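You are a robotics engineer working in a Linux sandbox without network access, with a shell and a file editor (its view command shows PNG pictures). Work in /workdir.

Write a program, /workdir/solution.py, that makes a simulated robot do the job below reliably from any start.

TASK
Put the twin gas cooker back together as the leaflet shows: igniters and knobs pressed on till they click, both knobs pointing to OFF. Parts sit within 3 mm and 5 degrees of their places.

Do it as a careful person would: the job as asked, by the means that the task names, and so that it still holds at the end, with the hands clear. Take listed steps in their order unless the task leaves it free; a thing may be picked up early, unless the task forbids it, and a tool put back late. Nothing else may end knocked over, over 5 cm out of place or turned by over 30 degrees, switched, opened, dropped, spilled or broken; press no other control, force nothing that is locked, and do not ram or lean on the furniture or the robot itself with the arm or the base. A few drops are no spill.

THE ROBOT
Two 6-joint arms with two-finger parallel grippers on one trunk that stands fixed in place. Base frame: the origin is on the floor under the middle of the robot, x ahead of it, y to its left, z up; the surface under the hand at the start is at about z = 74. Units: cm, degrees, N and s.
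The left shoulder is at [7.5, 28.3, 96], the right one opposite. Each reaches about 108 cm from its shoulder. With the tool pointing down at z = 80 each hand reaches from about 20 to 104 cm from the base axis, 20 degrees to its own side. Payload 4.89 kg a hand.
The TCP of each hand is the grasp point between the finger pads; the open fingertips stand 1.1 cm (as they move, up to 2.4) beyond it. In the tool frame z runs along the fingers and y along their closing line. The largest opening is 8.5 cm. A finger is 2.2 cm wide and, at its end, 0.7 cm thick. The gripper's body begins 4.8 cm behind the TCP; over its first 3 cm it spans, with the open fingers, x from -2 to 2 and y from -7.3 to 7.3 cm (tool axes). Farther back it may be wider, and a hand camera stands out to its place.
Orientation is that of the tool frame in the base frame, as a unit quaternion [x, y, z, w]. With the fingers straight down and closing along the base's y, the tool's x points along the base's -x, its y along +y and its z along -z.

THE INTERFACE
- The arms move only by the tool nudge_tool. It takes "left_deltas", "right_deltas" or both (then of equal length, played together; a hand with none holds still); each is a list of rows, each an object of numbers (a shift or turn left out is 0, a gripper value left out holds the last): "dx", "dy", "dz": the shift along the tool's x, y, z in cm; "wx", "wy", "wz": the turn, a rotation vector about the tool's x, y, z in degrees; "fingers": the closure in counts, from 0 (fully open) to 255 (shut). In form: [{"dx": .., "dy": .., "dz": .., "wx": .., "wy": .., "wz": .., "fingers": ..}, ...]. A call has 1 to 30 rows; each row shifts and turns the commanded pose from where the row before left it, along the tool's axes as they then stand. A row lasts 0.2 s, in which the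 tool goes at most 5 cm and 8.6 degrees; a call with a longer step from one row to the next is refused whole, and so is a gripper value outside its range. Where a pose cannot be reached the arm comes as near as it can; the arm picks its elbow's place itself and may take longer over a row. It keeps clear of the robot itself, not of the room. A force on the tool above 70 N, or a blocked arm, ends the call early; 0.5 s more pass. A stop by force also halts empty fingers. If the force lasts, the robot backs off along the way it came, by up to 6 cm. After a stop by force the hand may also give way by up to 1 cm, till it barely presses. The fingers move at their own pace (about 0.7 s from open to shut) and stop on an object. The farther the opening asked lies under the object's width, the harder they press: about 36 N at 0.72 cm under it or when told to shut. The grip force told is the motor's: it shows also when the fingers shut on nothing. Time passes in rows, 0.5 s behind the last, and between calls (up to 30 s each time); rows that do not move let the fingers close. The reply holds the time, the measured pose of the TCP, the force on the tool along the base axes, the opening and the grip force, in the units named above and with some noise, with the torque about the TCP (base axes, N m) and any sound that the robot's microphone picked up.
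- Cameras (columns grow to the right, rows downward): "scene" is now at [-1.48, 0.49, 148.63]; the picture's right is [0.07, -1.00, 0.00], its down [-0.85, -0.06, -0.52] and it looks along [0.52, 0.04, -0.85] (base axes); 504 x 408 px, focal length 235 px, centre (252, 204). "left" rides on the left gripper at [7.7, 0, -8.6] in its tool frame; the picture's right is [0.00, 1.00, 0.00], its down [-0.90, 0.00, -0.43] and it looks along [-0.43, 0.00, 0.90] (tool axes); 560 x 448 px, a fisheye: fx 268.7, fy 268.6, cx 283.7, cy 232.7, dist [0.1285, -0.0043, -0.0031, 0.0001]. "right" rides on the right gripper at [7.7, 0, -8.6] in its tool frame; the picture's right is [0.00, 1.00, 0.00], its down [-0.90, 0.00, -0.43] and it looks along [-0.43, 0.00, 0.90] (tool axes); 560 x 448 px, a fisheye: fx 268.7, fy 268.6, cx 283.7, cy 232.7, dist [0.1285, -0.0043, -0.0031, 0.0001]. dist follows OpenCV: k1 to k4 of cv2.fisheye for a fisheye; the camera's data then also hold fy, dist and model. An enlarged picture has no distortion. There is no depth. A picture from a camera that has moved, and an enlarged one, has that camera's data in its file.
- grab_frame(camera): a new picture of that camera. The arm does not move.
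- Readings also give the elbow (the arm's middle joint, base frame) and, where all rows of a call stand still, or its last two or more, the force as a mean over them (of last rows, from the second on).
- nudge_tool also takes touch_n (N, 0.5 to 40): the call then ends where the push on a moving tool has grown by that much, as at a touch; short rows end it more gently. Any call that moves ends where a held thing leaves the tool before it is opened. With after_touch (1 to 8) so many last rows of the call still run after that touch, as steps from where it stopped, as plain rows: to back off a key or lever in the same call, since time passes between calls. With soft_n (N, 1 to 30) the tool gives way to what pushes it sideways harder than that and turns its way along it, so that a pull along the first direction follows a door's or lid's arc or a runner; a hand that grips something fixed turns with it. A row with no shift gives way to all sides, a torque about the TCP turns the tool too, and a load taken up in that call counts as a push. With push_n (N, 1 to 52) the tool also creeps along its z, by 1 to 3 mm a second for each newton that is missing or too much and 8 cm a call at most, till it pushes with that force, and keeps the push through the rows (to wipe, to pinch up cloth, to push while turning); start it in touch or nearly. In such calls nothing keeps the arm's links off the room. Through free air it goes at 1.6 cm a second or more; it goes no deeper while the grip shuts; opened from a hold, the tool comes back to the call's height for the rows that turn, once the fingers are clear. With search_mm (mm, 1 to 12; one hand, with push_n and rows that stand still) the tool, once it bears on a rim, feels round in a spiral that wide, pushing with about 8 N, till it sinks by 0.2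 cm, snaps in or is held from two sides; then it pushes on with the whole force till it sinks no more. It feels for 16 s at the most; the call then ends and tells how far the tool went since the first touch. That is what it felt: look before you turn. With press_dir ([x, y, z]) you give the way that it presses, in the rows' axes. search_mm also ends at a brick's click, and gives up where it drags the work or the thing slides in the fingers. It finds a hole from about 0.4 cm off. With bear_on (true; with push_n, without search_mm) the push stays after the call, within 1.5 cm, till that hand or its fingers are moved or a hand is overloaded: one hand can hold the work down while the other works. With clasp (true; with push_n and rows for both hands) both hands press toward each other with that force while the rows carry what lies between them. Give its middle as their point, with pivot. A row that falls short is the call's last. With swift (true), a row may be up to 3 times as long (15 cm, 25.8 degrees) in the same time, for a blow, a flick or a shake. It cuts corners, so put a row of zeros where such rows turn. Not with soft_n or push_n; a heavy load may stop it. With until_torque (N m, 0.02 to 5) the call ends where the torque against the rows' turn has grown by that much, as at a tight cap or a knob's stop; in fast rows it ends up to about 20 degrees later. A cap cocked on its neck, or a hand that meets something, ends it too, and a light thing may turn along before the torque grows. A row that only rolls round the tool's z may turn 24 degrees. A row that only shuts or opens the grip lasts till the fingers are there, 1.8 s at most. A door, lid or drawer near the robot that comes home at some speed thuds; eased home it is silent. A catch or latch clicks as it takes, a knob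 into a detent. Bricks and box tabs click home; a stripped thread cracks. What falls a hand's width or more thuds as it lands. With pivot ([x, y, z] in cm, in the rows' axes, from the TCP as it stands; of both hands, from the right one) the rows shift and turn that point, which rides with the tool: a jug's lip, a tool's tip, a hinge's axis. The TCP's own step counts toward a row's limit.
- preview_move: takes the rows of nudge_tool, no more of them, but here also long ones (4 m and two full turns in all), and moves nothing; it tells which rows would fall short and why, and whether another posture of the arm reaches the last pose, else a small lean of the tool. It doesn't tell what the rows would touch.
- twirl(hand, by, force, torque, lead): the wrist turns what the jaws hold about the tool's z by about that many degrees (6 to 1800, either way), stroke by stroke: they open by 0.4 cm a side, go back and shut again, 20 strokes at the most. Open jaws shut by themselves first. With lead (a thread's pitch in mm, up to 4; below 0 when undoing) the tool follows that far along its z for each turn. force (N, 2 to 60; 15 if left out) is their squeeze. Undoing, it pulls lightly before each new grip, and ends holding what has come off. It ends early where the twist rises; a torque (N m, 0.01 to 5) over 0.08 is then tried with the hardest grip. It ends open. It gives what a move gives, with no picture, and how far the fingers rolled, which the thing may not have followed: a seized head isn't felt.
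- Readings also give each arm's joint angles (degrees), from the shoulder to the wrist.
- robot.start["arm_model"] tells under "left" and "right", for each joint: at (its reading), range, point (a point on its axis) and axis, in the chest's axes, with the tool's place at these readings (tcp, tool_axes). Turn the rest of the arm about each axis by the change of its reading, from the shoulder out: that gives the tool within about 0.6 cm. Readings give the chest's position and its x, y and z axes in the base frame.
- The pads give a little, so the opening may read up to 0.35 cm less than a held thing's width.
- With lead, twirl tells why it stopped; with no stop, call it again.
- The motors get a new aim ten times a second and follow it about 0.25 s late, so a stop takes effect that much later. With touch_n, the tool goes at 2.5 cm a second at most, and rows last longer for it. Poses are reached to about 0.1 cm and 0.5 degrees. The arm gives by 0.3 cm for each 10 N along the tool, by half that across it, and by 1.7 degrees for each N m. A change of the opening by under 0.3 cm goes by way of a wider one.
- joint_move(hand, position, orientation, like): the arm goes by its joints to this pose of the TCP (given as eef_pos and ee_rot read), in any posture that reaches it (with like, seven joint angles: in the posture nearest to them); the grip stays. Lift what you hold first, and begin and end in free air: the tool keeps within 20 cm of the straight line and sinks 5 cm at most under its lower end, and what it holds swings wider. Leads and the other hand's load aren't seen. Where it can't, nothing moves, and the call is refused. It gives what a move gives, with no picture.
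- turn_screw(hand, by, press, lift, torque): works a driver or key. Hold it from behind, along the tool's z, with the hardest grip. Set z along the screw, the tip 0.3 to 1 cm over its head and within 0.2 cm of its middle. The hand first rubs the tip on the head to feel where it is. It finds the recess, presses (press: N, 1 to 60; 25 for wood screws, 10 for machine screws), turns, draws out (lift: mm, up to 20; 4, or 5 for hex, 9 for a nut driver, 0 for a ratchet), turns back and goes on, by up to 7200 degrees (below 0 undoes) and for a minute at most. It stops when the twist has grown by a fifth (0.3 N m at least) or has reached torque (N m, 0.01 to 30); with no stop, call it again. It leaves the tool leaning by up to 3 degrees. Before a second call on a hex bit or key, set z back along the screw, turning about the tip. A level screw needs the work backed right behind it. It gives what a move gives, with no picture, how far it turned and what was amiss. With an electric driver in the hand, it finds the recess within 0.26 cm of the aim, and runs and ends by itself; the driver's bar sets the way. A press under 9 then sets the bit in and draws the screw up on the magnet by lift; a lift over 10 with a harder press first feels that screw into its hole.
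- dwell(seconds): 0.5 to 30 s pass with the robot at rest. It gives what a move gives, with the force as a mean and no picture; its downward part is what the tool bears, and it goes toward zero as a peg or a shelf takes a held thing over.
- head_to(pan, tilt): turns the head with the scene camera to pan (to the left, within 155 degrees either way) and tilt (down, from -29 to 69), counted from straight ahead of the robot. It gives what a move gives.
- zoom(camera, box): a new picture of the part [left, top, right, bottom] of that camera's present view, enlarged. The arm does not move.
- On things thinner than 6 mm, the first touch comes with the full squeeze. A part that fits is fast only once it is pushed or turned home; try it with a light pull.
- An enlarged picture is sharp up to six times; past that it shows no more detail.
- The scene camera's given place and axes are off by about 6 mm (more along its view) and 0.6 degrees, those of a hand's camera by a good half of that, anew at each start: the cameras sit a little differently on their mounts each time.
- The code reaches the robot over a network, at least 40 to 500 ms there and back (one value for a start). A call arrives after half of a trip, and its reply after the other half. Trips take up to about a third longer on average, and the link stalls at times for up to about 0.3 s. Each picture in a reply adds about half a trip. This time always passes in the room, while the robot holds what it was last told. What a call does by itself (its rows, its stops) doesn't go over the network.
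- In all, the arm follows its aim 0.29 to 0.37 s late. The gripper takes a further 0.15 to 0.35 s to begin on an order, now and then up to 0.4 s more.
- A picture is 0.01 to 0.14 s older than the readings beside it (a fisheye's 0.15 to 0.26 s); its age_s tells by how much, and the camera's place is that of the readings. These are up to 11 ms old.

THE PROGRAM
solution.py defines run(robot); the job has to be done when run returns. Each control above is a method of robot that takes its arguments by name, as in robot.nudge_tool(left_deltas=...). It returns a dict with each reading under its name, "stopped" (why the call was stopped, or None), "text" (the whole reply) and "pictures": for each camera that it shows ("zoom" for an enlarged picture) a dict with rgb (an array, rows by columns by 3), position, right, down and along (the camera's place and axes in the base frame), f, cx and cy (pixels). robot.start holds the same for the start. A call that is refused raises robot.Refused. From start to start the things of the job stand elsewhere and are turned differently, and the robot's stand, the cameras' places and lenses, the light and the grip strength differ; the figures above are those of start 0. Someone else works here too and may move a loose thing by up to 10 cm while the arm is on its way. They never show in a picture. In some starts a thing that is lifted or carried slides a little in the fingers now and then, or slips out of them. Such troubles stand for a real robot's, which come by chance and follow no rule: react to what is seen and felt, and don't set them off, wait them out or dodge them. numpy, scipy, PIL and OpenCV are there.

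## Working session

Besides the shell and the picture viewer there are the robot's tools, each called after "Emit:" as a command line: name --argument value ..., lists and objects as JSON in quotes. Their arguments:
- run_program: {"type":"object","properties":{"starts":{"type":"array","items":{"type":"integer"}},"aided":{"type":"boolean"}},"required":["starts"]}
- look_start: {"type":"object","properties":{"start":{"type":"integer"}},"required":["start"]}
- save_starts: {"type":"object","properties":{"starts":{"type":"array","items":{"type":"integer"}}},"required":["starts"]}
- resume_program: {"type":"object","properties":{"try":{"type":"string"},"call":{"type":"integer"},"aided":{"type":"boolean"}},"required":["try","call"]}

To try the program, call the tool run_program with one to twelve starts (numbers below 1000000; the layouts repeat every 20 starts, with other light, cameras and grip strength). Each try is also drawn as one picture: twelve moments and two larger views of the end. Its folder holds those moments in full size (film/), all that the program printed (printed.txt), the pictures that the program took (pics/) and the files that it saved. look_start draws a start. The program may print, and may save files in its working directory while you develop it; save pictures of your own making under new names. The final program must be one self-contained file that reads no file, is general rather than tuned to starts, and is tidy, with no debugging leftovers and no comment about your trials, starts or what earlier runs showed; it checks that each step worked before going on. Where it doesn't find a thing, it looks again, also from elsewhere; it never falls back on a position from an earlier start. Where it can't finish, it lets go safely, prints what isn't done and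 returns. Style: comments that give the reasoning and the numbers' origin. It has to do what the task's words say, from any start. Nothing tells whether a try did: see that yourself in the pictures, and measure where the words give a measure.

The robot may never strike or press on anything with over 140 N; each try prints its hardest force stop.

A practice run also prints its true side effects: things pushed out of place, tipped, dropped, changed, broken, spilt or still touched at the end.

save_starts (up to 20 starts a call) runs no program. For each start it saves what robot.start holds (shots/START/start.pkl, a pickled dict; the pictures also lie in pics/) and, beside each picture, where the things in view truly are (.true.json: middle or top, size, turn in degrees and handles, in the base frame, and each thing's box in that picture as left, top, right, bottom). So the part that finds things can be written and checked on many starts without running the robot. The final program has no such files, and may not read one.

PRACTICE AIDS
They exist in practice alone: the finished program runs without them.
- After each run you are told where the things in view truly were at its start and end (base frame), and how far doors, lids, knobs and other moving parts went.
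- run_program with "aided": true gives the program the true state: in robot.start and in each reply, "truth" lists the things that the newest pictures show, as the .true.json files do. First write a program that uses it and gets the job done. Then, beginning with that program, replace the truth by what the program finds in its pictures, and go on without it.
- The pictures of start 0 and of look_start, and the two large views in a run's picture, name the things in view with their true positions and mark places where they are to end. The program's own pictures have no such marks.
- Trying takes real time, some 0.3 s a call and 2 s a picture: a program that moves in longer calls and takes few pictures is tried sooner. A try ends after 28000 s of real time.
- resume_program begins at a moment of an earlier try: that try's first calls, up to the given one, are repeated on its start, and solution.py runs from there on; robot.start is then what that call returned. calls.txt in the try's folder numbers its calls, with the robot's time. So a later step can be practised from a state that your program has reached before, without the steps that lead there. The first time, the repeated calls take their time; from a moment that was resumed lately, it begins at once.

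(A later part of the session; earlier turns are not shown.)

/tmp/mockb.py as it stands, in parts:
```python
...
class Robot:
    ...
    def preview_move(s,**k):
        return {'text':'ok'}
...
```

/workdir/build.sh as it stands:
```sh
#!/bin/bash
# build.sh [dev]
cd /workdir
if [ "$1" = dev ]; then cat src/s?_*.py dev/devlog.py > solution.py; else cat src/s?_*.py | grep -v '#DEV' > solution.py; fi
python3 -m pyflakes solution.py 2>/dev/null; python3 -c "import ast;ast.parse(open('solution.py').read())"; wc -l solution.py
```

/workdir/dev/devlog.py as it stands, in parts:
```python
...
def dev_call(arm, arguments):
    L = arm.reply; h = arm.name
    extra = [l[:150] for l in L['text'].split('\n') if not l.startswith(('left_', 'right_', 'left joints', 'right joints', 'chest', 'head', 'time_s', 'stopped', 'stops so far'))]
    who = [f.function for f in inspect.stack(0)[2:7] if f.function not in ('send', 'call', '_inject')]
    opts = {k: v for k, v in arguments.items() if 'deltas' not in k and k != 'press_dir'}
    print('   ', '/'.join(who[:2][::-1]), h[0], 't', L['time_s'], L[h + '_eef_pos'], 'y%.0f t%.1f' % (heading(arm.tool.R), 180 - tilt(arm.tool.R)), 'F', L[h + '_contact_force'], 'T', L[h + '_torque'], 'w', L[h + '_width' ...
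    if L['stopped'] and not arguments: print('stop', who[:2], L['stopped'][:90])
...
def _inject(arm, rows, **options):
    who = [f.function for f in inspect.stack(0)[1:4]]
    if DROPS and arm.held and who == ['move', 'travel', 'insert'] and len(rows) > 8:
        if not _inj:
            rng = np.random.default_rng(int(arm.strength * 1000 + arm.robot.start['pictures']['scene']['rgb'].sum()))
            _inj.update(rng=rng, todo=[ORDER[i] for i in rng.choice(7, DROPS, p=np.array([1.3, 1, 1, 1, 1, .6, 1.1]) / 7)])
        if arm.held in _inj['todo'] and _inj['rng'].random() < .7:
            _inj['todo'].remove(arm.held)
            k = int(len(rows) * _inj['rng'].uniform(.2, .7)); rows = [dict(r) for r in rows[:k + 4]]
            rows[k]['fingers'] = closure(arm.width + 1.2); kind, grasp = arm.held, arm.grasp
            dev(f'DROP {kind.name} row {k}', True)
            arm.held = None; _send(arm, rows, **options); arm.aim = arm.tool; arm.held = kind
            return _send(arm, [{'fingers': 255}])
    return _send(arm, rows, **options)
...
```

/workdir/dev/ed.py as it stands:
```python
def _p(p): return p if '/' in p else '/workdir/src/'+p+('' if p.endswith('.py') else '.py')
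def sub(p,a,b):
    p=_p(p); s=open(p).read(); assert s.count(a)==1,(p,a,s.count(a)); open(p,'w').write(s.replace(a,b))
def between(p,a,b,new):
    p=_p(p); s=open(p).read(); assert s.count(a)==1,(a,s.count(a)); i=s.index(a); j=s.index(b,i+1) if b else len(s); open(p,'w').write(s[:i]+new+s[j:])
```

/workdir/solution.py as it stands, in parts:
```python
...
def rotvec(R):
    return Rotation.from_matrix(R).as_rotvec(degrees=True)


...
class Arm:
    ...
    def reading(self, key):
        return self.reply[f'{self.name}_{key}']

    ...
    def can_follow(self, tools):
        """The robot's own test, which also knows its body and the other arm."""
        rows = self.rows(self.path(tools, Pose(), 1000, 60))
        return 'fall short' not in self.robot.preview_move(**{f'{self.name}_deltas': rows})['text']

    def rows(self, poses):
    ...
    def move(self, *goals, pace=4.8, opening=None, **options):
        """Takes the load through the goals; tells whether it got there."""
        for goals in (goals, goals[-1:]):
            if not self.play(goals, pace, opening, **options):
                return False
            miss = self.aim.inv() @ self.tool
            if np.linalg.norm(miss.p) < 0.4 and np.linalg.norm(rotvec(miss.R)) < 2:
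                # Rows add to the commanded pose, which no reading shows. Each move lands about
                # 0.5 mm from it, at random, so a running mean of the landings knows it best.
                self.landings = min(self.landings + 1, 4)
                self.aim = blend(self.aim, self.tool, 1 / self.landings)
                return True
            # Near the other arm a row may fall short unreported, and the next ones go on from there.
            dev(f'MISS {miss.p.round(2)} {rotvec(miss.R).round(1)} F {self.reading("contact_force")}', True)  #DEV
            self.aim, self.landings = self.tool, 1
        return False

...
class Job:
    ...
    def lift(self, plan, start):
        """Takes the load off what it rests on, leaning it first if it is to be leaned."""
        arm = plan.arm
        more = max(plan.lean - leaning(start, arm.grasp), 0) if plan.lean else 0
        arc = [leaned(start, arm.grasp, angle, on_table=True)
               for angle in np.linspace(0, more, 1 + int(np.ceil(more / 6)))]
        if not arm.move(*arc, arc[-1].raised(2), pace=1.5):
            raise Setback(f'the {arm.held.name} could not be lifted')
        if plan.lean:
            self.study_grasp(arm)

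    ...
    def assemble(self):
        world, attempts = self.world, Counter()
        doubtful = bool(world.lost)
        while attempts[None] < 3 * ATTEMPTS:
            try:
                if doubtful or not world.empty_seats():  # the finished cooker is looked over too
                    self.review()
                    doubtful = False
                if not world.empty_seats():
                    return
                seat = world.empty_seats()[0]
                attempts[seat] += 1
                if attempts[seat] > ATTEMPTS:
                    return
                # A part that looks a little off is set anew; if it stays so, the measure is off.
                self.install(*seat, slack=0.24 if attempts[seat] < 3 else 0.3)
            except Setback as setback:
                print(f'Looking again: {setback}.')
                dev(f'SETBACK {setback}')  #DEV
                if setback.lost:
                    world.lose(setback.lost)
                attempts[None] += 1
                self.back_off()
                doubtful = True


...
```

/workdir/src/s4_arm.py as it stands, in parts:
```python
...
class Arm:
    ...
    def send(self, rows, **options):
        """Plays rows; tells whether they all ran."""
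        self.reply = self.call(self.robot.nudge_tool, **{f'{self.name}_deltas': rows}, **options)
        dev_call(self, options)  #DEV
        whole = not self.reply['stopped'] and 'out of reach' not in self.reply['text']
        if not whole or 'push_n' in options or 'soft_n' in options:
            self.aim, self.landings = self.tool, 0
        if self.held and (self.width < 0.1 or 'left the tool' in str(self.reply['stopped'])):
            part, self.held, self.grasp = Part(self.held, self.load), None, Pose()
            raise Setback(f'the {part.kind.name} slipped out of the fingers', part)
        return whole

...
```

Emit:
run_program --starts '[612,613,614,615,616,617,618,619,607,627,629,631]' --aided true

```text
start 612: the program ran to its end; ended at 633 s after 334 calls; force stops 0; side effects: none; picture: runs/026_start612/film.png
truly, at the start (base frame, cm): cooker body middle [52.6, 11.6, 77.2], turned -93.0 degrees; burner base middle [45.1, 38.5, 75.2], turned -83.0 degrees; flame ring middle [32.5, 39.3, 74.8], turned 169.0 degrees; burner cap middle [57.4, 36.4, 74.6], turned -71.0 degrees; wind guard middle [40.9, 55.1, 76.6], turned 91.0 degrees; crepe pan middle [65.0, 51.0, 75.2], turned -178.0 degrees; burner base middle [42.1, -11.4, 75.2], turned 175.0 degrees; flame ring middle [62.4, -15.2, 74.8], turned -53.0 degrees; burner cap middle [45.7, -24.0, 74.6], turned -104.0 degrees; wind guard middle [59.8, -30.7, 76.6], turned -169.0 degrees; crepe pan middle [40.9, -39.2, 75.2], turned 101.0 degrees; spark igniter middle [29.6, 4.1, 75.5], turned 59.0 degrees; gas knob middle [38.0, -18.9, 75.3], turned 16.0 degrees; spark igniter middle [33.5, -6.5, 75.5], turned 76.0 degrees; gas knob middle [35.2, 28.7, 75.3], turned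 -180.0 degrees; leaflet middle [77.9, 10.0, 87.3], turned -90.0 degrees
truly, at the end (base frame, cm): cooker body middle [52.6, 11.6, 77.2], turned -93.0 degrees; wind guard middle [55.1, 20.4, 81.6], turned 44.0 degrees; crepe pan middle [55.1, 20.4, 84.7], turned 164.0 degrees; wind guard middle [54.0, 2.5, 81.6], turned -142.0 degrees; crepe pan middle [54.1, 2.4, 84.7], turned 172.0 degrees; gas knob middle [42.8, 3.1, 80.5], turned -93.0 degrees; gas knob middle [43.8, 21.1, 80.5], turned -93.0 degrees; bottle plate middle [42.5, -84.0, 75.7], turned -94.0 degrees
grip [26.5, 29.6]
MISS [ 0.03 -0.05  0.4 ] [ 0.  0. -0.] F [-0.1, -0.2, -0.4]
MISS [0.12 0.04 0.53] [ 0. -0. -0.] F [-0.7, -0.2, -0.6]
MISS [ 0.02 -0.03  0.49] [0.5 0.3 0. ] F [0.5, -0.6, -0.8]
MISS [0.1  0.04 0.45] [-0.5  0.2 -0. ] F [-0.1, 0.0, 1.1]
The cooker is together.

start 613: the program ran to its end; ended at 877 s after 383 calls; force stops 0; side effects: none; picture: runs/026_start613/film.png
truly, at the start (base frame, cm): cooker body middle [52.5, 4.4, 77.2], turned -90.0 degrees; burner base middle [41.3, 28.3, 75.2], turned 161.0 degrees; flame ring middle [32.9, 33.4, 74.8], turned -158.0 degrees; burner cap middle [50.6, 29.2, 74.6], turned -146.0 degrees; wind guard middle [40.1, 49.2, 76.6], turned -30.0 degrees; crepe pan middle [64.8, 46.2, 75.2], turned -120.0 degrees; burner base middle [31.9, -11.9, 75.2], turned 87.0 degrees; flame ring middle [63.7, -27.1, 74.8], turned -170.0 degrees; burner cap middle [41.5, -21.1, 74.6], turned -179.0 degrees; wind guard middle [59.6, -44.7, 76.6], turned -1.0 degrees; crepe pan middle [37.4, -36.4, 75.2], turned 79.0 degrees; spark igniter middle [34.1, 19.7, 75.5], turned -125.0 degrees; gas knob middle [31.0, 9.1, 75.3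], turned -160.0 degrees; spark igniter middle [50.5, -20.0, 75.5], turned -67.0 degrees; gas knob middle [29.2, -1.8, 75.3], turned 115.0 degrees; leaflet middle [77.9, 5.0, 87.3], turned -90.0 degrees
truly, at the end (base frame, cm): cooker body middle [52.5, 4.4, 77.2], turned -90.0 degrees; wind guard middle [54.6, 13.3, 81.6], turned -91.0 degrees; crepe pan middle [54.5, 13.3, 84.7], turned -132.0 degrees; wind guard middle [54.6, -4.6, 81.6], turned 28.0 degrees; crepe pan middle [54.4, -4.7, 84.7], turned 139.0 degrees; gas knob middle [43.3, 13.4, 80.5], turned -90.0 degrees; gas knob middle [43.2, -4.6, 80.5], turned -90.0 degrees
grip [19.2, 17.8]
MISS [0.05 0.01 0.52] [0. 0. 0.] F [0.0, 0.0, 0.4]
MISS [-0.02 -0.27  0.49] [-0. -0.  0.] F [0.0, 0.5, -0.3]
Looking again: the burner base is not where it was seen.
sighted burner base 0.81 [ 31.4 -19.3  75.2] err [0.02 0.07 0.  ] tilt 0.0/0 z [74.0, 76.4]
inspected burner base 0.96 n=3 [ 31.4 -19.4  75.2] err [-0.01  0.02  0.  ] tilt 0.0/0 z [74.0, 76.4]
MISS [-0.15  0.01  0.41] [0. 0. 0.] F [-1.1, 0.5, 0.6]
MISS [0.02 0.07 0.4 ] [ 0.  0. -0.] F [-0.4, -0.5, -0.1]
NOT SEATED crepe pan [-0.   -0.24  0.  ] 0.0 -30.0 clicked False
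MISS [-0.01 -0.    0.49] [-0.1  0.1 -0. ] F [-0.5, 0.7, -0.3]
MISS [-0.    0.21  0.42] [ 0.   0.5 -0. ] F [-1.3, 0.1, -0.2]
The cooker is together.

start 614: the program ran to its end; ended at 797 s after 444 calls; force stops 0; side effects: none; picture: runs/026_start614/film.png
truly, at the start (base frame, cm): cooker body middle [47.7, 4.7, 77.2], turned -90.0 degrees; burner base middle [22.4, 9.4, 75.2], turned 9.0 degrees; flame ring middle [27.5, 27.7, 74.8], turned 68.0 degrees; burner cap middle [42.5, 31.0, 74.6], turned 41.0 degrees; wind guard middle [29.1, 47.9, 76.6], turned 155.0 degrees; crepe pan middle [53.0, 46.7, 75.2], turned -4.0 degrees; burner base middle [55.2, -25.8, 75.2], turned 143.0 degrees; flame ring middle [34.9, -23.4, 74.8], turned 145.0 degrees; burner cap middle [45.7, -26.6, 74.6], turned -158.0 degrees; wind guard middle [54.8, -43.6, 76.6], turned -49.0 degrees; crepe pan middle [28.8, -40.2, 75.2], turned -108.0 degrees; spark igniter middle [25.6, -0.3, 75.5], turned 161.0 degrees; gas knob middle [25.6, 19.5, 75.3], turned -94.0 degrees; spark igniter middle [33.8, -16.6, 75.5], turned -18.0 degrees; gas knob middle [30.3, 7.9, 75.3], turned -78.0 degrees; leaflet middle [72.8, 6.2, 87.3], turned -89.0 degrees
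truly, at the end (base frame, cm): cooker body middle [47.7, 4.7, 77.2], turned -90.0 degrees; wind guard middle [49.7, 13.6, 81.6], turned 51.0 degrees; crepe pan middle [49.7, 13.6, 84.7], turned -49.0 degrees; wind guard middle [49.7, -4.4, 81.6], turned 11.0 degrees; crepe pan middle [49.8, -4.3, 84.7], turned -4.0 degrees; gas knob middle [38.4, 13.7, 80.5], turned -90.0 degrees; gas knob middle [38.4, -4.3, 80.5], turned -90.0 degrees
grip [29.1, 28.7]
MISS [0.1  0.02 0.45] [-0.2  0.6 -0. ] F [-1.1, -0.1, -0.3]
MISS [-0.03  0.12  0.43] [ 0.  0. -0.] F [-0.1, 0.0, -0.8]
RESTAND flame ring left tilt 0->0 tool 25->25 to [51. 32. 74.]
Looking again: the fingers missed the burner cap.
sighted burner cap 0.97 [42.2 37.9 74.6] err [ 0.01  0.03 -0.04] tilt 0.0/0 z [74.0, 75.1]
inspected burner cap 0.98 n=3 [42.2 37.9 74.7] err [-0.01  0.    0.08] tilt 0.7/0 z [74.0, 75.1]
RESTAND crepe pan right tilt 0->0 tool 0->0 to [ 49. -36.  74.]
The cooker is together.

start 615: the program ran to its end; ended at 653 s after 341 calls; force stops 0; side effects: none; picture: runs/026_start615/film.png
truly, at the start (base frame, cm): cooker body middle [51.1, 4.7, 77.2], turned -90.0 degrees; burner base middle [49.4, 29.2, 75.2], turned 81.0 degrees; flame ring middle [31.3, 13.2, 74.8], turned 14.0 degrees; burner cap middle [59.2, 29.7, 74.6], turned 3.0 degrees; wind guard middle [37.1, 48.5, 76.6], turned 139.0 degrees; crepe pan middle [68.7, 47.4, 75.2], turned -35.0 degrees; burner base middle [50.3, -20.9, 75.2], turned -22.0 degrees; flame ring middle [60.4, -21.6, 74.8], turned 166.0 degrees; burner cap middle [37.4, -21.7, 74.6], turned 53.0 degrees; wind guard middle [68.2, -40.3, 76.6], turned -152.0 degrees; crepe pan middle [40.9, -36.8, 75.2], turned -99.0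 degrees; spark igniter middle [29.6, -13.2, 75.5], turned -140.0 degrees; gas knob middle [35.7, 30.7, 75.3], turned -34.0 degrees; spark igniter middle [29.4, -20.6, 75.5], turned 153.0 degrees; gas knob middle [31.4, -1.1, 75.3], turned -155.0 degrees; leaflet middle [77.9, 5.0, 87.3], turned -90.0 degrees
truly, at the end (base frame, cm): cooker body middle [51.1, 4.7, 77.2], turned -90.0 degrees; wind guard middle [53.2, 13.7, 81.6], turned 63.0 degrees; crepe pan middle [53.2, 13.7, 84.7], turned -82.0 degrees; wind guard middle [53.1, -4.4, 81.6], turned -123.0 degrees; crepe pan middle [53.1, -4.4, 84.7], turned -38.0 degrees; gas knob middle [41.9, 13.7, 80.5], turned -91.0 degrees; gas knob middle [41.8, -4.3, 80.5], turned -91.0 degrees
grip [29.8, 29.3]
MISS [ 0.   -0.01  0.55] [0. 0. 0.] F [0.1, 0.2, 0.2]
MISS [0.05 0.03 0.5 ] [ 0. -0.  0.] F [-0.3, 0.5, 1.1]
MISS [0.39 0.07 0.15] [-0.2  0.1 -0. ] F [0.0, -0.5, -0.3]
MISS [0.13 0.05 0.4 ] [ 0. -0.  0.] F [0.1, 0.8, 0.9]
MISS [0.09 0.12 0.55] [-0.2  0.2 -0.3] F [-0.1, 0.1, 0.3]
MISS [ 0.05 -0.13  0.57] [ 0.5  0.2 -0.1] F [-0.3, -0.5, 0.8]
The cooker is together.

start 616: the program ran to its end; ended at 705 s after 340 calls; force stops 0; side effects: none; picture: runs/026_start616/film.png
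truly, at the start (base frame, cm): cooker body middle [52.5, 0.0, 77.2], turned -90.0 degrees; burner base middle [42.4, 32.7, 75.2], turned -106.0 degrees; flame ring middle [52.3, 27.8, 74.8], turned -69.0 degrees; burner cap middle [67.9, 27.5, 74.6], turned 67.0 degrees; wind guard middle [41.0, 47.0, 76.6], turned -16.0 degrees; crepe pan middle [62.3, 44.9, 75.2], turned 48.0 degrees; burner base middle [34.0, -10.8, 75.2], turned -102.0 degrees; flame ring middle [58.6, -23.9, 74.8], turned 21.0 degrees; burner cap middle [35.3, -25.3, 74.6], turned -107.0 degrees; wind guard middle [63.2, -39.4, 76.6], turned -29.0 degrees; crepe pan middle [33.9, -45.6, 75.2], turned -123.0 degrees; spark igniter middle [47.4, -24.9, 75.5], turned 108.0 degrees; gas knob middle [31.7, 7.7, 75.3], turned 22.0 degrees; spark igniter middle [34.3, 14.9, 75.5], turned -50.0 degrees; gas knob middle [34.1, -1.0, 75.3], turned 103.0 degrees; leaflet middle [76.8, -0.9, 87.3], turned -90.0 degrees
truly, at the end (base frame, cm): cooker body middle [52.5, 0.0, 77.2], turned -90.0 degrees; wind guard middle [54.6, 9.1, 81.6], turned -74.0 degrees; crepe pan middle [54.4, 9.0, 84.7], turned 19.0 degrees; wind guard middle [54.5, -9.1, 81.6], turned 4.0 degrees; crepe pan middle [54.5, -9.1, 84.7], turned -92.0 degrees; gas knob middle [43.2, 9.0, 80.5], turned -89.0 degrees; gas knob middle [43.2, -9.0, 80.5], turned -90.0 degrees
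grip [17.4, 16.8]
MISS [ 0.01 -0.03  0.42] [0. 0. 0.] F [-0.3, -0.6, 0.5]
MISS [ 0.06 -0.04  0.43] [ 0. -0.  0.] F [0.6, -0.6, -0.9]
MISS [ 0.06 -0.05  0.55] [ 0. -0. -0.] F [0.7, 0.5, 0.4]
MISS [ 0.06 -0.04  0.48] [ 0.  -0.1 -0. ] F [-0.5, 0.2, -0.5]
The cooker is together.

start 617: the program ran to its end; ended at 799 s after 373 calls; force stops 0; side effects: none; picture: runs/026_start617/film.png
truly, at the start (base frame, cm): cooker body middle [57.5, 5.0, 77.2], turned -90.0 degrees; burner base middle [45.6, 37.2, 75.2], turned -15.0 degrees; flame ring middle [67.3, 28.1, 74.8], turned -131.0 degrees; burner cap middle [39.0, 21.9, 74.6], turned 89.0 degrees; wind guard middle [41.3, 49.3, 76.6], turned -179.0 degrees; crepe pan middle [64.4, 45.2, 75.2], turned 95.0 degrees; burner base middle [61.1, -20.7, 75.2], turned -75.0 degrees; flame ring middle [73.6, -20.9, 74.8], turned -94.0 degrees; burner cap middle [44.7, -22.8, 74.6], turned -179.0 degrees; wind guard middle [61.1, -35.8, 76.6], turned -79.0 degrees; crepe pan middle [42.2, -39.4, 75.2], turned 175.0 degrees; spark igniter middle [37.6, -10.3, 75.5], turned -19.0 degrees; gas knob middle [40.1, 15.1, 75.3], turned -180.0 degrees; spark igniter middle [39.0, 1.9, 75.5], turned 40.0 degrees; gas knob middle [52.4, -19.5, 75.3], turned -180.0 degrees; leaflet middle [82.9, 5.0, 87.3], turned -90.0 degrees
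truly, at the end (base frame, cm): cooker body middle [57.5, 5.0, 77.2], turned -90.0 degrees; wind guard middle [59.5, 14.1, 81.6], turned 136.0 degrees; crepe pan middle [59.6, 13.9, 84.7], turned 67.0 degrees; wind guard middle [59.6, -4.0, 81.6], turned -48.0 degrees; crepe pan middle [59.5, -4.0, 84.7], turned -124.0 degrees; gas knob middle [48.2, 14.0, 80.5], turned -90.0 degrees; gas knob middle [48.2, -4.0, 80.5], turned -90.0 degrees
grip [22.6, 23.9]
MISS [ 0.13 -0.03  0.52] [-0.1  0.6 -0.1] F [0.0, -0.9, 0.0]
MISS [ 0.03 -0.03  0.56] [ 0.2  0.4 -0.1] F [0.0, 0.1, -0.3]
MISS [-0.03  0.03  0.41] [-0.  0. -0.] F [0.4, 0.6, -0.2]
Looking again: the fingers missed the burner cap.
sighted burner cap 0.95 [ 50.2 -25.3  74.6] err [-0.    0.02 -0.03] tilt 0.0/0 z [74.0, 75.1]
inspected burner cap 0.98 n=3 [ 50.2 -25.3  74.7] err [-0.02  0.05  0.05] tilt 0.1/0 z [74.0, 75.1]
MISS [-0.02  0.    0.47] [-0.1 -0.5  0. ] F [-0.8, 0.3, -0.2]
MISS [0.22 0.01 0.43] [ 0. -0. -0.] F [-0.2, 0.1, -0.2]
The cooker is together.

start 618: the program ran to its end; ended at 793 s after 380 calls; force stops 0; side effects: none; picture: runs/026_start618/film.png
truly, at the start (base frame, cm): cooker body middle [67.4, -0.6, 77.2], turned -87.0 degrees; burner base middle [57.3, 23.6, 75.2], turned -116.0 degrees; flame ring middle [78.3, 25.5, 74.8], turned 16.0 degrees; burner cap middle [69.1, 23.3, 74.6], turned 63.0 degrees; wind guard middle [55.8, 47.3, 76.6], turned 68.0 degrees; crepe pan middle [81.4, 41.9, 75.2], turned 85.0 degrees; burner base middle [47.3, -9.2, 75.2], turned -143.0 degrees; flame ring middle [73.3, -26.9, 74.8], turned 136.0 degrees; burner cap middle [47.1, -22.4, 74.6], turned -60.0 degrees; wind guard middle [73.2, -43.9, 76.6], turned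 -101.0 degrees; crepe pan middle [50.7, -40.4, 75.2], turned -86.0 degrees; spark igniter middle [50.8, 10.4, 75.5], turned 30.0 degrees; gas knob middle [53.1, 34.6, 75.3], turned 91.0 degrees; spark igniter middle [49.0, -1.6, 75.5], turned -51.0 degrees; gas knob middle [49.6, 26.1, 75.3], turned -82.0 degrees
truly, at the end (base frame, cm): cooker body middle [67.4, -0.6, 77.2], turned -87.0 degrees; burner base middle [69.0, 8.4, 80.2], turned -98.0 degrees; wind guard middle [69.0, 8.4, 81.6], turned 24.0 degrees; crepe pan middle [69.1, 8.5, 84.7], turned 43.0 degrees; wind guard middle [69.7, -9.5, 81.6], turned -84.0 degrees; crepe pan middle [69.9, -9.5, 84.7], turned -38.0 degrees; gas knob middle [57.7, 7.9, 80.5], turned -87.0 degrees; gas knob middle [58.6, -10.1, 80.5], turned -87.0 degrees
grip [19.0, 27.4]
MISS [0.01 0.01 0.53] [-0.  0.  0.] F [0.3, 0.3, 0.6]
MISS [ 0.09 -0.07  0.46] [0. 0. 0.] F [0.4, -0.3, -0.4]
MISS [-0.33 -0.12 -0.27] [ 0.  -0.1  0.2] F [0.2, 0.6, -0.4]
MISS [ 0.48 -0.17  0.2 ] [-0.  0. -0.] F [0.2, -0.3, 0.2]
MISS [-0.44 -0.23 -0.02] [0.  0.1 0.1] F [0.2, -0.9, -0.2]
MISS [-0.18  0.09  0.42] [0. 0. 0.] F [0.8, 0.3, 0.4]
Looking again: the fingers missed the burner cap.
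sighted burner cap 0.95 [ 53.7 -25.5  74.6] err [ 0.03 -0.07 -0.04] tilt 0.0/0 z [74.0, 75.1]
inspected burner cap 0.98 n=3 [ 53.7 -25.4  74.7] err [ 0.   -0.03  0.07] tilt 0.1/0 z [74.0, 75.1]
MISS [ 0.15 -0.01  0.39] [ 0.3  0.3 -0. ] F [-0.4, 0.1, 0.5]
MISS [ 0.06 -0.02  0.41] [-0.   0.3  0. ] F [-0.2, 0.3, -1.3]
MISS [ 0.35  0.26 -0.15] [-0.2 -0.3  0.1] F [-0.1, -0.7, -0.5]
MISS [0.05 0.29 0.59] [-0.2  0.2 -0. ] F [-0.9, -0.2, -0.3]
MISS [ 0.07 -0.4   0.09] [ 0.  -0.1 -0. ] F [0.2, -0.3, -0.4]
MISS [-0.18  0.03  0.47] [ 0. -0. -0.] F [0.2, -0.4, 0.0]
The cooker is together.

start 619: the program ran to its end; ended at 649 s after 341 calls; force stops 0; side effects: none; picture: runs/026_start619/film.png
truly, at the start (base frame, cm): cooker body middle [57.5, 0.0, 77.2], turned -90.0 degrees; burner base middle [37.6, 11.1, 75.2], turned 3.0 degrees; flame ring middle [44.9, 31.4, 74.8], turned -47.0 degrees; burner cap middle [61.6, 23.3, 74.6], turned -90.0 degrees; wind guard middle [44.6, 47.1, 76.6], turned 71.0 degrees; crepe pan middle [67.1, 42.6, 75.2], turned -75.0 degrees; burner base middle [34.9, -8.0, 75.2], turned -83.0 degrees; flame ring middle [64.1, -30.2, 74.8], turned 54.0 degrees; burner cap middle [38.0, -17.0, 74.6], turned 149.0 degrees; wind guard middle [70.4, -47.6, 76.6], turned -131.0 degrees; crepe pan middle [38.8, -41.7, 75.2], turned 51.0 degrees; spark igniter middle [38.3, 29.9, 75.5], turned 104.0 degrees; gas knob middle [35.7, 21.5, 75.3], turned 122.0 degrees; spark igniter middle [41.6, 2.1, 75.5], turned 13.0 degrees; gas knob middle [49.5, -24.0, 75.3], turned 173.0 degrees; leaflet middle [82.1, -3.5, 87.3], turned -89.0 degrees
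truly, at the end (base frame, cm): cooker body middle [57.5, 0.0, 77.2], turned -90.0 degrees; wind guard middle [59.5, 9.0, 81.6], turned 26.0 degrees; crepe pan middle [59.5, 9.0, 84.7], turned -109.0 degrees; wind guard middle [59.4, -8.9, 81.6], turned -85.0 degrees; crepe pan middle [59.3, -8.9, 84.7], turned 109.0 degrees; gas knob middle [48.2, 9.0, 80.5], turned -91.0 degrees; gas knob middle [48.2, -9.0, 80.5], turned -90.0 degrees
grip [22.9, 23.5]
MISS [0.02 0.04 0.41] [ 0. -0.  0.] F [-0.5, -0.5, 0.0]
MISS [-0.02 -0.09  0.57] [-0.  0. -0.] F [0.4, -0.2, 0.2]
MISS [0.07 0.12 0.48] [ 0. -0.  0.] F [-0.5, -0.2, -0.4]
MISS [0.04 0.11 0.39] [ 0.  0. -0.] F [0.2, -0.1, -0.3]
MISS [ 0.04 -0.1   0.44] [-0.   0.6 -0. ] F [0.5, 0.2, 1.1]
harder gas knob 20 gap 0.06 clicked True
MISS [0.16 0.04 0.74] [0. 0. 0.] F [0.2, -1.0, -0.3]
The cooker is together.

start 607: the program ran to its end; ended at 911 s after 445 calls; force stops 0; side effects: none; picture: runs/026_start607/film.png
truly, at the start (base frame, cm): cooker body middle [47.2, 9.9, 77.2], turned -90.0 degrees; burner base middle [43.8, 33.1, 75.2], turned 4.0 degrees; flame ring middle [27.6, 34.3, 74.8], turned -24.0 degrees; burner cap middle [52.8, 33.6, 74.6], turned 103.0 degrees; wind guard middle [35.5, 50.9, 76.6], turned -68.0 degrees; crepe pan middle [56.7, 52.1, 75.2], turned 12.0 degrees; burner base middle [56.0, -14.5, 75.2], turned -63.0 degrees; flame ring middle [26.3, -16.5, 74.8], turned 157.0 degrees; burner cap middle [37.3, -17.8, 74.6], turned -74.0 degrees; wind guard middle [57.6, -29.9, 76.6], turned 25.0 degrees; crepe pan middle [36.5, -34.2, 75.2], turned 174.0 degrees; spark igniter middle [44.7, 39.5, 75.5], turned -24.0 degrees; gas knob middle [30.0, 10.5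, 75.3], turned -96.0 degrees; spark igniter middle [30.4, 19.8, 75.5], turned 135.0 degrees; gas knob middle [27.6, -9.6, 75.3], turned -5.0 degrees; leaflet middle [72.0, 12.7, 87.3], turned -90.0 degrees
truly, at the end (base frame, cm): cooker body middle [47.2, 9.9, 77.2], turned -90.0 degrees; wind guard middle [49.1, 18.8, 81.6], turned -145.0 degrees; crepe pan middle [49.1, 18.9, 84.7], turned -19.0 degrees; wind guard middle [49.3, 0.9, 81.6], turned 68.0 degrees; crepe pan middle [49.3, 0.9, 84.7], turned -153.0 degrees; gas knob middle [37.8, 18.8, 80.5], turned -89.0 degrees; gas knob middle [37.9, 0.8, 80.5], turned -90.0 degrees; water pan middle [52.0, -84.5, 78.2], turned -87.0 degrees
grip [28.0, 28.2]
MISS [ 0.17 -0.05  0.36] [-0.  0.  0.] F [-1.0, -0.4, -0.3]
RESTAND flame ring left tilt 0->0 tool 25->25 to [44. 38. 74.]
Looking again: the wind guard is not where it was seen.
MISS [ 0.39  0.12 -0.07] [-0.2  0.2  0.2] F [0.8, 0.2, -0.6]
sighted wind guard 0.52 [ 64.8 -32.1  76.6] err [ 0.36 -0.01  0.  ] tilt 0.0/0 z [74.0, 79.2]
inspected wind guard 0.89 n=3 [ 64.4 -32.1  76.6] err [ 0.01 -0.03  0.  ] tilt 0.0/0 z [74.0, 79.2]
Looking again: the crepe pan could not be lifted.
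sighted crepe pan 0.97 [ 36.5 -22.1  75.3] err [0.01 0.04 0.05] tilt 0.0/0 z [74.0, 76.5]
inspected crepe pan 0.97 n=3 [ 36.5 -22.1  75.3] err [-0.02  0.03  0.05] tilt 0.0/0 z [74.0, 76.5]
MISS [-0.46  0.08 -0.12] [ 0.  -0.2  0.1] F [0.4, -0.1, -0.6]
MISS [ 0.05 -0.12  0.51] [ 0.5  0.2 -0. ] F [0.3, -0.4, 0.5]
harder gas knob 20 gap 0.02 clicked True
MISS [0.14 0.1  0.74] [-0.5  0.3  0. ] F [-0.2, -0.6, -0.1]
The cooker is together.

start 627: the program ran to its end; ended at 836 s after 366 calls; force stops 0; side effects: none; picture: runs/026_start627/film.png
truly, at the start (base frame, cm): cooker body middle [47.2, 9.9, 77.2], turned -90.0 degrees; burner base middle [43.8, 33.1, 75.2], turned 4.0 degrees; flame ring middle [27.6, 34.3, 74.8], turned -24.0 degrees; burner cap middle [52.8, 33.6, 74.6], turned 103.0 degrees; wind guard middle [35.5, 50.9, 76.6], turned -68.0 degrees; crepe pan middle [56.7, 52.1, 75.2], turned 12.0 degrees; burner base middle [56.0, -14.5, 75.2], turned -63.0 degrees; flame ring middle [26.3, -16.5, 74.8], turned 157.0 degrees; burner cap middle [37.3, -17.8, 74.6], turned -74.0 degrees; wind guard middle [57.6, -29.9, 76.6], turned 25.0 degrees; crepe pan middle [36.5, -34.2, 75.2], turned 174.0 degrees; spark igniter middle [44.7, 39.5, 75.5], turned -24.0 degrees; gas knob middle [30.0, 10.5, 75.3], turned -96.0 degrees; spark igniter middle [30.4, 19.8, 75.5], turned 135.0 degrees; gas knob middle [27.6, -9.6, 75.3], turned -5.0 degrees; leaflet middle [72.0, 12.7, 87.3], turned -90.0 degrees
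truly, at the end (base frame, cm): cooker body middle [47.2, 9.9, 77.2], turned -90.0 degrees; wind guard middle [49.1, 18.8, 81.6], turned -145.0 degrees; crepe pan middle [49.0, 18.9, 84.7], turned -3.0 degrees; wind guard middle [49.3, 0.8, 81.6], turned 74.0 degrees; crepe pan middle [49.3, 0.8, 84.7], turned 176.0 degrees; gas knob middle [37.8, 18.8, 80.5], turned -90.0 degrees; gas knob middle [37.9, 0.8, 80.5], turned -89.0 degrees; water pan middle [52.0, -84.5, 78.2], turned -87.0 degrees
grip [20.1, 20.0]
MISS [ 0.1  -0.1   0.64] [ 0. -0.  0.] F [0.1, 0.8, 0.0]
MISS [-0.28  0.19  0.24] [-0.2  0.  -0.3] F [-0.7, -0.4, 0.1]
RESTAND flame ring left tilt 0->0 tool 25->25 to [68. 42. 74.]
MISS [-0.05 -0.11  0.43] [-0.   0.5 -0. ] F [0.5, -0.3, -0.1]
MISS [0.12 0.   0.53] [ 0. -0. -0.] F [0.0, -0.3, -0.7]
The cooker is together.

start 629: the program ran to its end; ended at 799 s after 340 calls; force stops 0; side effects: none; picture: runs/026_start629/film.png
truly, at the start (base frame, cm): cooker body middle [51.7, 0.4, 77.2], turned -90.0 degrees; burner base middle [39.4, 26.2, 75.2], turned -115.0 degrees; flame ring middle [53.5, 22.6, 74.8], turned 96.0 degrees; burner cap middle [54.6, 31.3, 74.6], turned -154.0 degrees; wind guard middle [42.2, 47.6, 76.6], turned -118.0 degrees; crepe pan middle [64.4, 47.1, 75.2], turned 109.0 degrees; burner base middle [33.8, -7.5, 75.2], turned -70.0 degrees; flame ring middle [51.0, -23.0, 74.8], turned 127.0 degrees; burner cap middle [37.2, -28.9, 74.6], turned 100.0 degrees; wind guard middle [73.7, -37.1, 76.6], turned -30.0 degrees; crepe pan middle [37.6, -45.3, 75.2], turned 42.0 degrees; spark igniter middle [34.8, 4.4, 75.5], turned 70.0 degrees; gas knob middle [31.9, 15.9, 75.3], turned -46.0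 degrees; spark igniter middle [33.1, -20.6, 75.5], turned 177.0 degrees; gas knob middle [30.0, -28.8, 75.3], turned 41.0 degrees; leaflet middle [78.0, 0.2, 87.3], turned -89.0 degrees
truly, at the end (base frame, cm): cooker body middle [51.7, 0.4, 77.2], turned -90.0 degrees; wind guard middle [53.9, 9.5, 81.6], turned -178.0 degrees; crepe pan middle [53.9, 9.3, 84.7], turned 66.0 degrees; wind guard middle [53.6, -8.6, 81.6], turned 1.0 degrees; crepe pan middle [53.7, -8.5, 84.7], turned 104.0 degrees; gas knob middle [42.5, 9.5, 80.5], turned -90.0 degrees; gas knob middle [42.4, -8.5, 80.5], turned -90.0 degrees
grip [33.6, 30.2]
MISS [-0.03 -0.14  0.52] [ 0. -0. -0.] F [0.4, -0.4, 0.6]
MISS [0.17 0.07 0.43] [ 0.2  0.3 -0. ] F [-0.2, -0.2, -0.6]
MISS [0.07 0.02 0.43] [0. 0. 0.] F [0.5, -0.2, -0.2]
MISS [0.02 0.04 0.46] [0. 0. 0.] F [0.0, 1.3, 0.1]
MISS [-0.35  0.1  -0.27] [ 0.3  0.1 -0.2] F [-0.8, -0.1, 0.6]
MISS [-0.13 -0.    0.56] [-0.1  0.   0. ] F [-0.2, -0.8, 0.2]
MISS [-0.04  0.02  0.43] [ 0.6 -0.  -0. ] F [0.8, -0.4, 0.8]
MISS [ 0.24 -0.17  0.31] [-0.1  0.1  0. ] F [-0.5, 0.6, -0.2]
The cooker is together.

start 631: the program ran to its end; ended at 635 s after 339 calls; force stops 0; side effects: none; picture: runs/026_start631/film.png
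truly, at the start (base frame, cm): cooker body middle [62.8, 7.1, 77.2], turned -89.0 degrees; burner base middle [42.4, 9.9, 75.2], turned -6.0 degrees; flame ring middle [41.6, 17.3, 74.8], turned -92.0 degrees; burner cap middle [51.1, 30.7, 74.6], turned -158.0 degrees; wind guard middle [50.4, 45.4, 76.6], turned -143.0 degrees; crepe pan middle [75.4, 49.3, 75.2], turned -82.0 degrees; burner base middle [65.8, -24.0, 75.2], turned 172.0 degrees; flame ring middle [59.4, -16.1, 74.8], turned -85.0 degrees; burner cap middle [45.3, -20.7, 74.6], turned 144.0 degrees; wind guard middle [81.6, -27.8, 76.6], turned 101.0 degrees; crepe pan middle [47.8, -39.8, 75.2], turned -115.0 degrees; spark igniter middle [45.5, -6.5, 75.5], turned 97.0 degrees; gas knob middle [40.9, 29.8, 75.3], turned -143.0 degrees; spark igniter middle [74.9, 30.8, 75.5], turned 12.0 degrees; gas knob middle [40.8, -7.3, 75.3], turned 151.0 degrees; leaflet middle [87.9, 5.0, 87.3], turned -90.0 degrees
truly, at the end (base frame, cm): cooker body middle [62.8, 7.1, 77.2], turned -89.0 degrees; wind guard middle [64.7, 16.1, 81.6], turned -173.0 degrees; crepe pan middle [64.7, 16.1, 84.7], turned -96.0 degrees; wind guard middle [64.9, -1.9, 81.6], turned 117.0 degrees; crepe pan middle [64.9, -2.0, 84.7], turned -111.0 degrees; gas knob middle [53.4, 16.0, 80.5], turned -90.0 degrees; gas knob middle [53.6, -2.0, 80.5], turned -89.0 degrees
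grip [15.9, 15.5]
MISS [0.1  0.   0.59] [-0.2  0.4 -0.5] F [-0.5, -0.5, -0.5]
MISS [-0.05  0.03  0.5 ] [ 0.1  0.2 -0. ] F [-0.5, 0.9, -0.3]
MISS [0.19 0.03 0.39] [ 0. -0.  0.] F [-0.6, -0.2, 0.6]
MISS [-0.02 -0.12  0.42] [0.  0.1 0. ] F [-0.5, 0.8, 0.2]
MISS [0.05 0.01 0.46] [0. 0. 0.] F [-0.7, 0.8, 0.6]
MISS [0.14 0.12 0.42] [-0.1  0.5 -0. ] F [-0.7, 0.5, 0.0]
The cooker is together.
```

```bash
cd /workdir/runs; cat 026_*/log.txt | grep -B1 "^MISS" | grep -v "^MISS\|^--" | awk '{print $1}' | sort | uniq -c; awk '/== crepe pan -1/{f=1} f' 026_start607/log.txt | cut -c1-330 | head -24; grep -B4 "^MISS \[ 0.48\|^MISS \[-0.44\|^MISS \[ 0.35" 026_start618/log.txt | cut -c1-150
```

```text
     68 move/play
== crepe pan -1 left yaws -60 -30 lean 42
    move/play l t 603.3 [30.01, -37.83, 82.51] y-60 t0.1 F [0.8, 0.4, 0.0] T [0.0, 0.02, 0.0] w 2.06   
    pic 071_approach_
close crepe pan 0.97 moved 0.06 err [-0.04  0.06  0.05] tilt 0.0/0 z [74.0, 76.5]
    move/play l t 605.5 [29.74, -38.0, 79.56] y-60 t0.3 F [-0.9, -0.9, 0.4] T [0.0, -0.01, -0.01] w 2.06   
    move/play l t 607.7 [29.72, -37.89, 77.82] y-60 t0.3 F [0.3, 0.5, 0.0] T [-0.01, -0.01, 0.0] w 2.06 {'touch_n': 5}  
    grip/set_fingers l t 609.2 [29.72, -37.9, 77.83] y-60 t0.6 F [-0.1, -0.3, 0.6] T [0.12, -0.25, -0.06] w 0.38   
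    pic 072_grip_
gripped 0.93 err [-0.01  0.02 -0.05] tilt 0.0/0 z [74.0, 76.5]
    move/play l t 611.0 [29.72, -37.9, 77.83] y-60 t0.6 F [0.2, 0.3, 0.1] T [0.17, -0.24, -0.03] w 0.38   ['left hand out of reach, approached as far as the arm can: row 1 (row 1: the arm would meet the other arm; short by 0.1 cm and 3.0 degrees)']
    move/play l t 615.3 [34.93, -23.23, 89.55] y-60 t37.2 F [-0.1, -0.1, -3.3] T [-0.08, 0.08, -0.02] w 0.38   
    move/play l t 622.3 [29.84, -26.15, 78.25] y-60 t6.0 F [-1.5, 0.0, -4.4] T [-0.16, 0.29, 0.02] w 0.38 {'touch_n': 10}  
    move/play l t 623.8 [29.73, -26.09, 77.84] y-60 t6.1 F [0.3, -0.4, -1.9] T [-0.13, 0.25, -0.04] w 0.38 {'touch_n': 3} stopped in row 4 (left hand): the force on the tool changed by as much 
    set_down/release l t 625.3 [29.73, -26.09, 77.84] y-60 t6.1 F [-0.6, 0.1, -2.2] T [-0.03, 0.18, 0.05] w 0.38 {'soft_n': 1}  
    let_go/set_fingers l t 626.8 [29.73, -26.09, 77.85] y-60 t6.1 F [0.1, 0.5, -0.5] T [0.02, 0.0, -0.01] w 1.41   
    move/play l t 628.5 [29.4, -26.35, 82.46] y-60 t6.1 F [0.1, 0.3, 0.0] T [-0.02, 0.01, -0.01] w 1.41   
    pic 073_release_
released crepe pan 0.94 err [-0.05  0.06  0.05] tilt 0.0/0 z [74.0, 76.5]
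SETBACK the crepe pan could not be lifted
    move/play l t 632.3 [29.23, -26.5, 97.09] y-60 t6.1 F [0.0, 0.0, 0.4] T [0.02, 0.0, -0.02] w 1.41   
    move/play l t 639.9 [47.9, 45.91, 110.06] y-0 t10.0 F [-0.1, 0.7, 0.0] T [0.03, 0.01, 0.03] w 8.51   
    pic 074_look_round_
    move/play l t 644.3 [39.24, 18.74, 94.77] y0 t0.3 F [-0.1, -0.4, 0.5] T [-0.01, 0.03, 0.02] w 8.51   
    pic 075_look_round_
pressed gap 0.01 clicked False
    install/release l t 255.5 [68.99, 8.46, 81.65] y-42 t0.5 F [-1.5, 1.8, 5.6] T [0.01, 0.14, 0.02] w 5.19 {'soft_n': 1}  
    let_go/set_fingers l t 257.4 [68.99, 8.46, 81.66] y-42 t0.5 F [0.0, 0.5, -0.2] T [-0.02, -0.02, -0.02] w 6.12   
    move/play l t 259.0 [68.55, 8.62, 86.86] y-42 t0.5 F [0.2, -0.3, 0.2] T [0.05, -0.02, -0.03] w 6.12   
MISS [ 0.48 -0.17  0.2 ] [-0.  0. -0.] F [0.2, -0.3, 0.2]
--
    pic 034_release_
released burner base 0.95 err [ 0.01  0.07 -0.01] tilt 0.0/0 z [79.0, 81.4]
end burner base [0.01 0.01 0.  ] 0.0 -45.0 clicked False
    move/play l t 266.1 [45.43, 51.79, 106.01] y-0 t0.1 F [0.2, -0.9, -0.2] T [0.01, 0.01, 0.0] w 6.12   
MISS [-0.44 -0.23 -0.02] [0.  0.1 0.1] F [0.2, -0.9, -0.2]
--
    pic 063_release_
released wind guard 0.91 err [ 0.03 -0.02 -0.01] tilt 0.0/0 z [79.0, 84.2]
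end wind guard [-0.12  0.01  0.  ] 0.0 -0.0 clicked False
    move/play r t 544.3 [44.64, -51.72, 106.14] y-0 t0.4 F [-0.1, -0.7, -0.5] T [0.0, 0.01, -0.02] w 1.2   
MISS [ 0.35  0.26 -0.15] [-0.2 -0.3  0.1] F [-0.1, -0.7, -0.5]
```

```bash
cd /workdir/runs; for d in 01[5-9]_* 022_* 026_*; do [ -f $d/log.txt ] || continue; awk -v d=$d '/DROP/{skip=1} /SETBACK.*slipped/{ if(!skip){s=prev; k=$0; want=1}; skip=0 } /^inspected/{ if(want){ split(s,a,"\\["); split(a[2],b,"\\]"); print d, k, "at", b[1], "->", $0; want=0} } /t [0-9.]+ \[/{prev=$0}' $d/log.txt; done | sed 's/SETBACK the //; s/slipped out of the fingers//; s/inspected//; s/err \[[^]]*\]//; s/z \[.*//' | cut -c1-170
```

```text
022_start602 burner base  at 46.58, 39.78, 78.78 ->  burner base 0.99 n=3 [46.6 39.7 75.2]  tilt 0.0/0 
022_start602 flame ring  at 55.59, -12.86, 81.98 ->  flame ring 1.00 n=3 [ 58.5 -14.5  74.8]  tilt 0.0/0 
022_start603 flame ring  at 62.17, -5.87, 85.17 ->  flame ring 1.00 n=3 [ 62.  -17.6  74.8]  tilt 0.0/0 
022_start603 crepe pan  at 68.32, 53.43, 84.68 ->  crepe pan 1.01 n=3 [70.  48.8 75.2]  tilt 0.0/0 
022_start605 burner base  at 58.5, 1.48, 84.74 ->  burner base 0.98 n=3 [46.9 -3.2 75.2]  tilt 0.0/0 
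022_start605 crepe pan  at 76.72, 36.43, 87.77 ->  crepe pan 1.01 n=3 [75.  35.2 75.3]  tilt 0.0/0 
022_start605 gas knob  at 61.91, -30.0, 91.45 ->  gas knob 0.93 n=3 [ 63.3 -31.4  75.3]  tilt 0.0/0 yaw -1 
022_start609 gas knob  at 38.7, -14.87, 84.84 ->  gas knob 0.93 n=3 [ 35.5 -19.9  75.3]  tilt 0.0/0 yaw -0 
022_start611 flame ring  at 61.0, -11.81, 83.28 ->  flame ring 0.99 n=3 [ 59.9 -16.1  74.8]  tilt 0.0/0 
022_start611 flame ring  at 41.83, 17.49, 78.1 ->  flame ring 0.99 n=3 [41.5 17.5 74.8]  tilt 0.0/0 
022_start611 wind guard  at 66.32, -31.53, 89.92 ->  wind guard 0.91 n=3 [ 70.4 -35.3  76.6]  tilt 0.0/0 
022_start611 crepe pan  at 46.45, -41.82, 86.6 ->  crepe pan 1.01 n=3 [ 47.7 -39.3  75.2]  tilt 0.0/0 
022_start611 crepe pan  at 56.08, -20.98, 101.33 ->  crepe pan 1.00 n=3 [ 52.4 -28.4  75.2]  tilt 0.0/0 
022_start611 gas knob  at 48.45, 21.4, 84.38 ->  gas knob 0.94 n=3 [42.1 28.7 75.3]  tilt 0.0/0 yaw 1 
```

```bash
cd /workdir/runs; python3 - <<'EOF'
import glob,re,numpy as np,collections
D=collections.defaultdict(list)
for f in glob.glob('026_*/log.txt')+glob.glob('022_*/log.txt'):
    for l in open(f):
        m=re.match(r'(end|NOT SEATED) (\w+ \w+) \[(.*?)\] (\S+) (\S+)',l)
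        if m:
            p=np.array(m.group(3).split(),float); D[m.group(2)].append((np.hypot(*p[:2]),float(m.group(5))))
for k,v in D.items():
    v=np.array(v); print(k,len(v),'median %.2f'%np.median(v[:,0]),np.sort(v[:,0])[-10:].round(2), np.abs(v[:,1]).max() if 'knob' in k else '')
EOF
cat 026_*/log.txt | grep -E "^(SEARCH|RETRY|ARC|harder)" | cut -c1-60 | sort | uniq -c; cat 026_*/log.txt | grep "^cal" | awk '{print $4}' | sort | uniq -c; cat 026_*/log.txt 022_*/log.txt | grep "^found" | awk '{print $2,$3,$4}' | sort -k3 -n | head -8;  cat 026_*/log.txt 022_*/log.txt | grep -E "^(close|released|gripped|grasp)" | awk '{if($1=="gripped") print $1,"-","-",$2; else print $1,$2,$3,$4}' | sort -k4 -n | head -30
```

```text
spark igniter 48 median 0.03 [0.04 0.04 0.04 0.04 0.04 0.04 0.04 0.04 0.04 0.05] 
burner base 48 median 0.04 [0.05 0.05 0.05 0.05 0.05 0.06 0.07 0.07 0.07 0.09] 
flame ring 48 median 0.04 [0.07 0.07 0.07 0.07 0.08 0.08 0.09 0.11 0.11 0.12] 
burner cap 48 median 0.07 [0.11 0.12 0.12 0.12 0.12 0.12 0.13 0.14 0.15 0.15] 
wind guard 49 median 0.08 [0.12 0.12 0.13 0.14 0.15 0.15 0.16 0.16 0.19 0.28] 
crepe pan 49 median 0.09 [0.14 0.14 0.14 0.17 0.18 0.18 0.19 0.22 0.24 0.41] 
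gas knob 48 median 0.02 [0.04 0.04 0.05 0.05 0.05 0.05 0.05 0.06 0.06 0.1 ] 0.7
      1 harder gas knob 20 gap 0.02 clicked True
      1 harder gas knob 20 gap 0.06 clicked True
      2 0.89
      2 0.90
     14 0.91
      6 0.92
spark igniter 0.56
spark igniter 0.60
spark igniter 0.60
spark igniter 0.61
spark igniter 0.61
spark igniter 0.62
spark igniter 0.62
spark igniter 0.63
close burner base 0.00
close burner base 0.00
close burner base 0.00
close burner cap 0.00
close flame ring 0.00
close flame ring 0.00
close gas knob 0.00
close wind guard 0.12
grasp crepe pan 0.53
grasp spark igniter 0.53
grasp spark igniter 0.54
grasp spark igniter 0.54
grasp spark igniter 0.55
grasp spark igniter 0.55
grasp spark igniter 0.55
grasp spark igniter 0.55
grasp spark igniter 0.55
grasp spark igniter 0.55
grasp spark igniter 0.56
grasp spark igniter 0.56
grasp spark igniter 0.56
grasp spark igniter 0.57
grasp spark igniter 0.57
grasp spark igniter 0.57
grasp spark igniter 0.57
grasp spark igniter 0.59
grasp spark igniter 0.59
grasp spark igniter 0.59
grasp spark igniter 0.59
grasp spark igniter 0.59
```

```bash
cd /workdir/dev; cat > e6.py <<'EOF'
from ed import *
sub('s6_job', '''               for angle in np.linspace(0, more, 1 + int(np.ceil(more / 6)))]''',
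'''               for angle in np.linspace(0, more, 2 + int(more / 6))[1:]]''')
sub('s4_arm', '''        return 'fall short' not in self.robot.preview_move(**{f'{self.name}_deltas': rows})['text']
''', '''        try:
            reply = self.robot.preview_move(**{f'{self.name}_deltas': rows})
        except self.robot.Refused:  # more than two full turns in all
            return False
        return 'fall short' not in reply['text']
''')
sub('s4_arm', "F {self.reading(\"contact_force\")}', True)", "F {self.reading(\"contact_force\")}', np.linalg.norm(miss.p) > .9 or np.linalg.norm(rotvec(miss.R)) > 2)")
sub('s6_job', "slack=0.24 if", "slack=0.22 if")
EOF
python3 e6.py; sed -i "s/('send', 'call', '_inject')/('send', 'call', '_inject', 'play')/; s/inspect.stack(0)\[2:7\] if f.function not in ('send'/inspect.stack(0)[2:8] if f.function not in ('send'/; s/inspect.stack(0)\[1:4\]\]/inspect.stack(0)[2:5]]/" devlog.py; cd ..; ./build.sh; awk 'length>100{print FILENAME":"FNR": "length": "$0}' solution.py
```

```text
1689 solution.py
solution.py:66: 104:                      for way in circle(1, count=max(1, round(360 * np.sin(np.radians(angle)) / step)))])
solution.py:782: 101:             # Near the other arm a row may fall short unreported, and the next ones go on from there.
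solution.py:1033: 101:             return all(apart(pose, p.pose) > 0.8 * (kind.radius + p.kind.radius) for p in self.loose)
solution.py:1161: 101:     """A pan lifted on its pinched side, while the far side rests on the guard's rim or the table."""
solution.py:1237: 101:             line = [aimed(point, distance + more, turn(y=pitch) @ turn(z=yaw)) for more in (0, 4, 8)]
solution.py:1297: 101:         for _ in range(2):  # a lost part may hide a seat, and a seated one may have been knocked out
solution.py:1322: 101:                 if score < 0.25 or len(tried) == 2 or any(apart(Pose(middle), p) < 2 for p in tried):
solution.py:1397: 101:                 sources = self.stances(part, plan, [part.pose] if by_bar else spun([part.pose]), 1.6)
solution.py:1454: 101:         near = apart(pose, plan.source) < 1 and np.linalg.norm(rotvec(pose.R.T @ plan.source.R)) < 12
```

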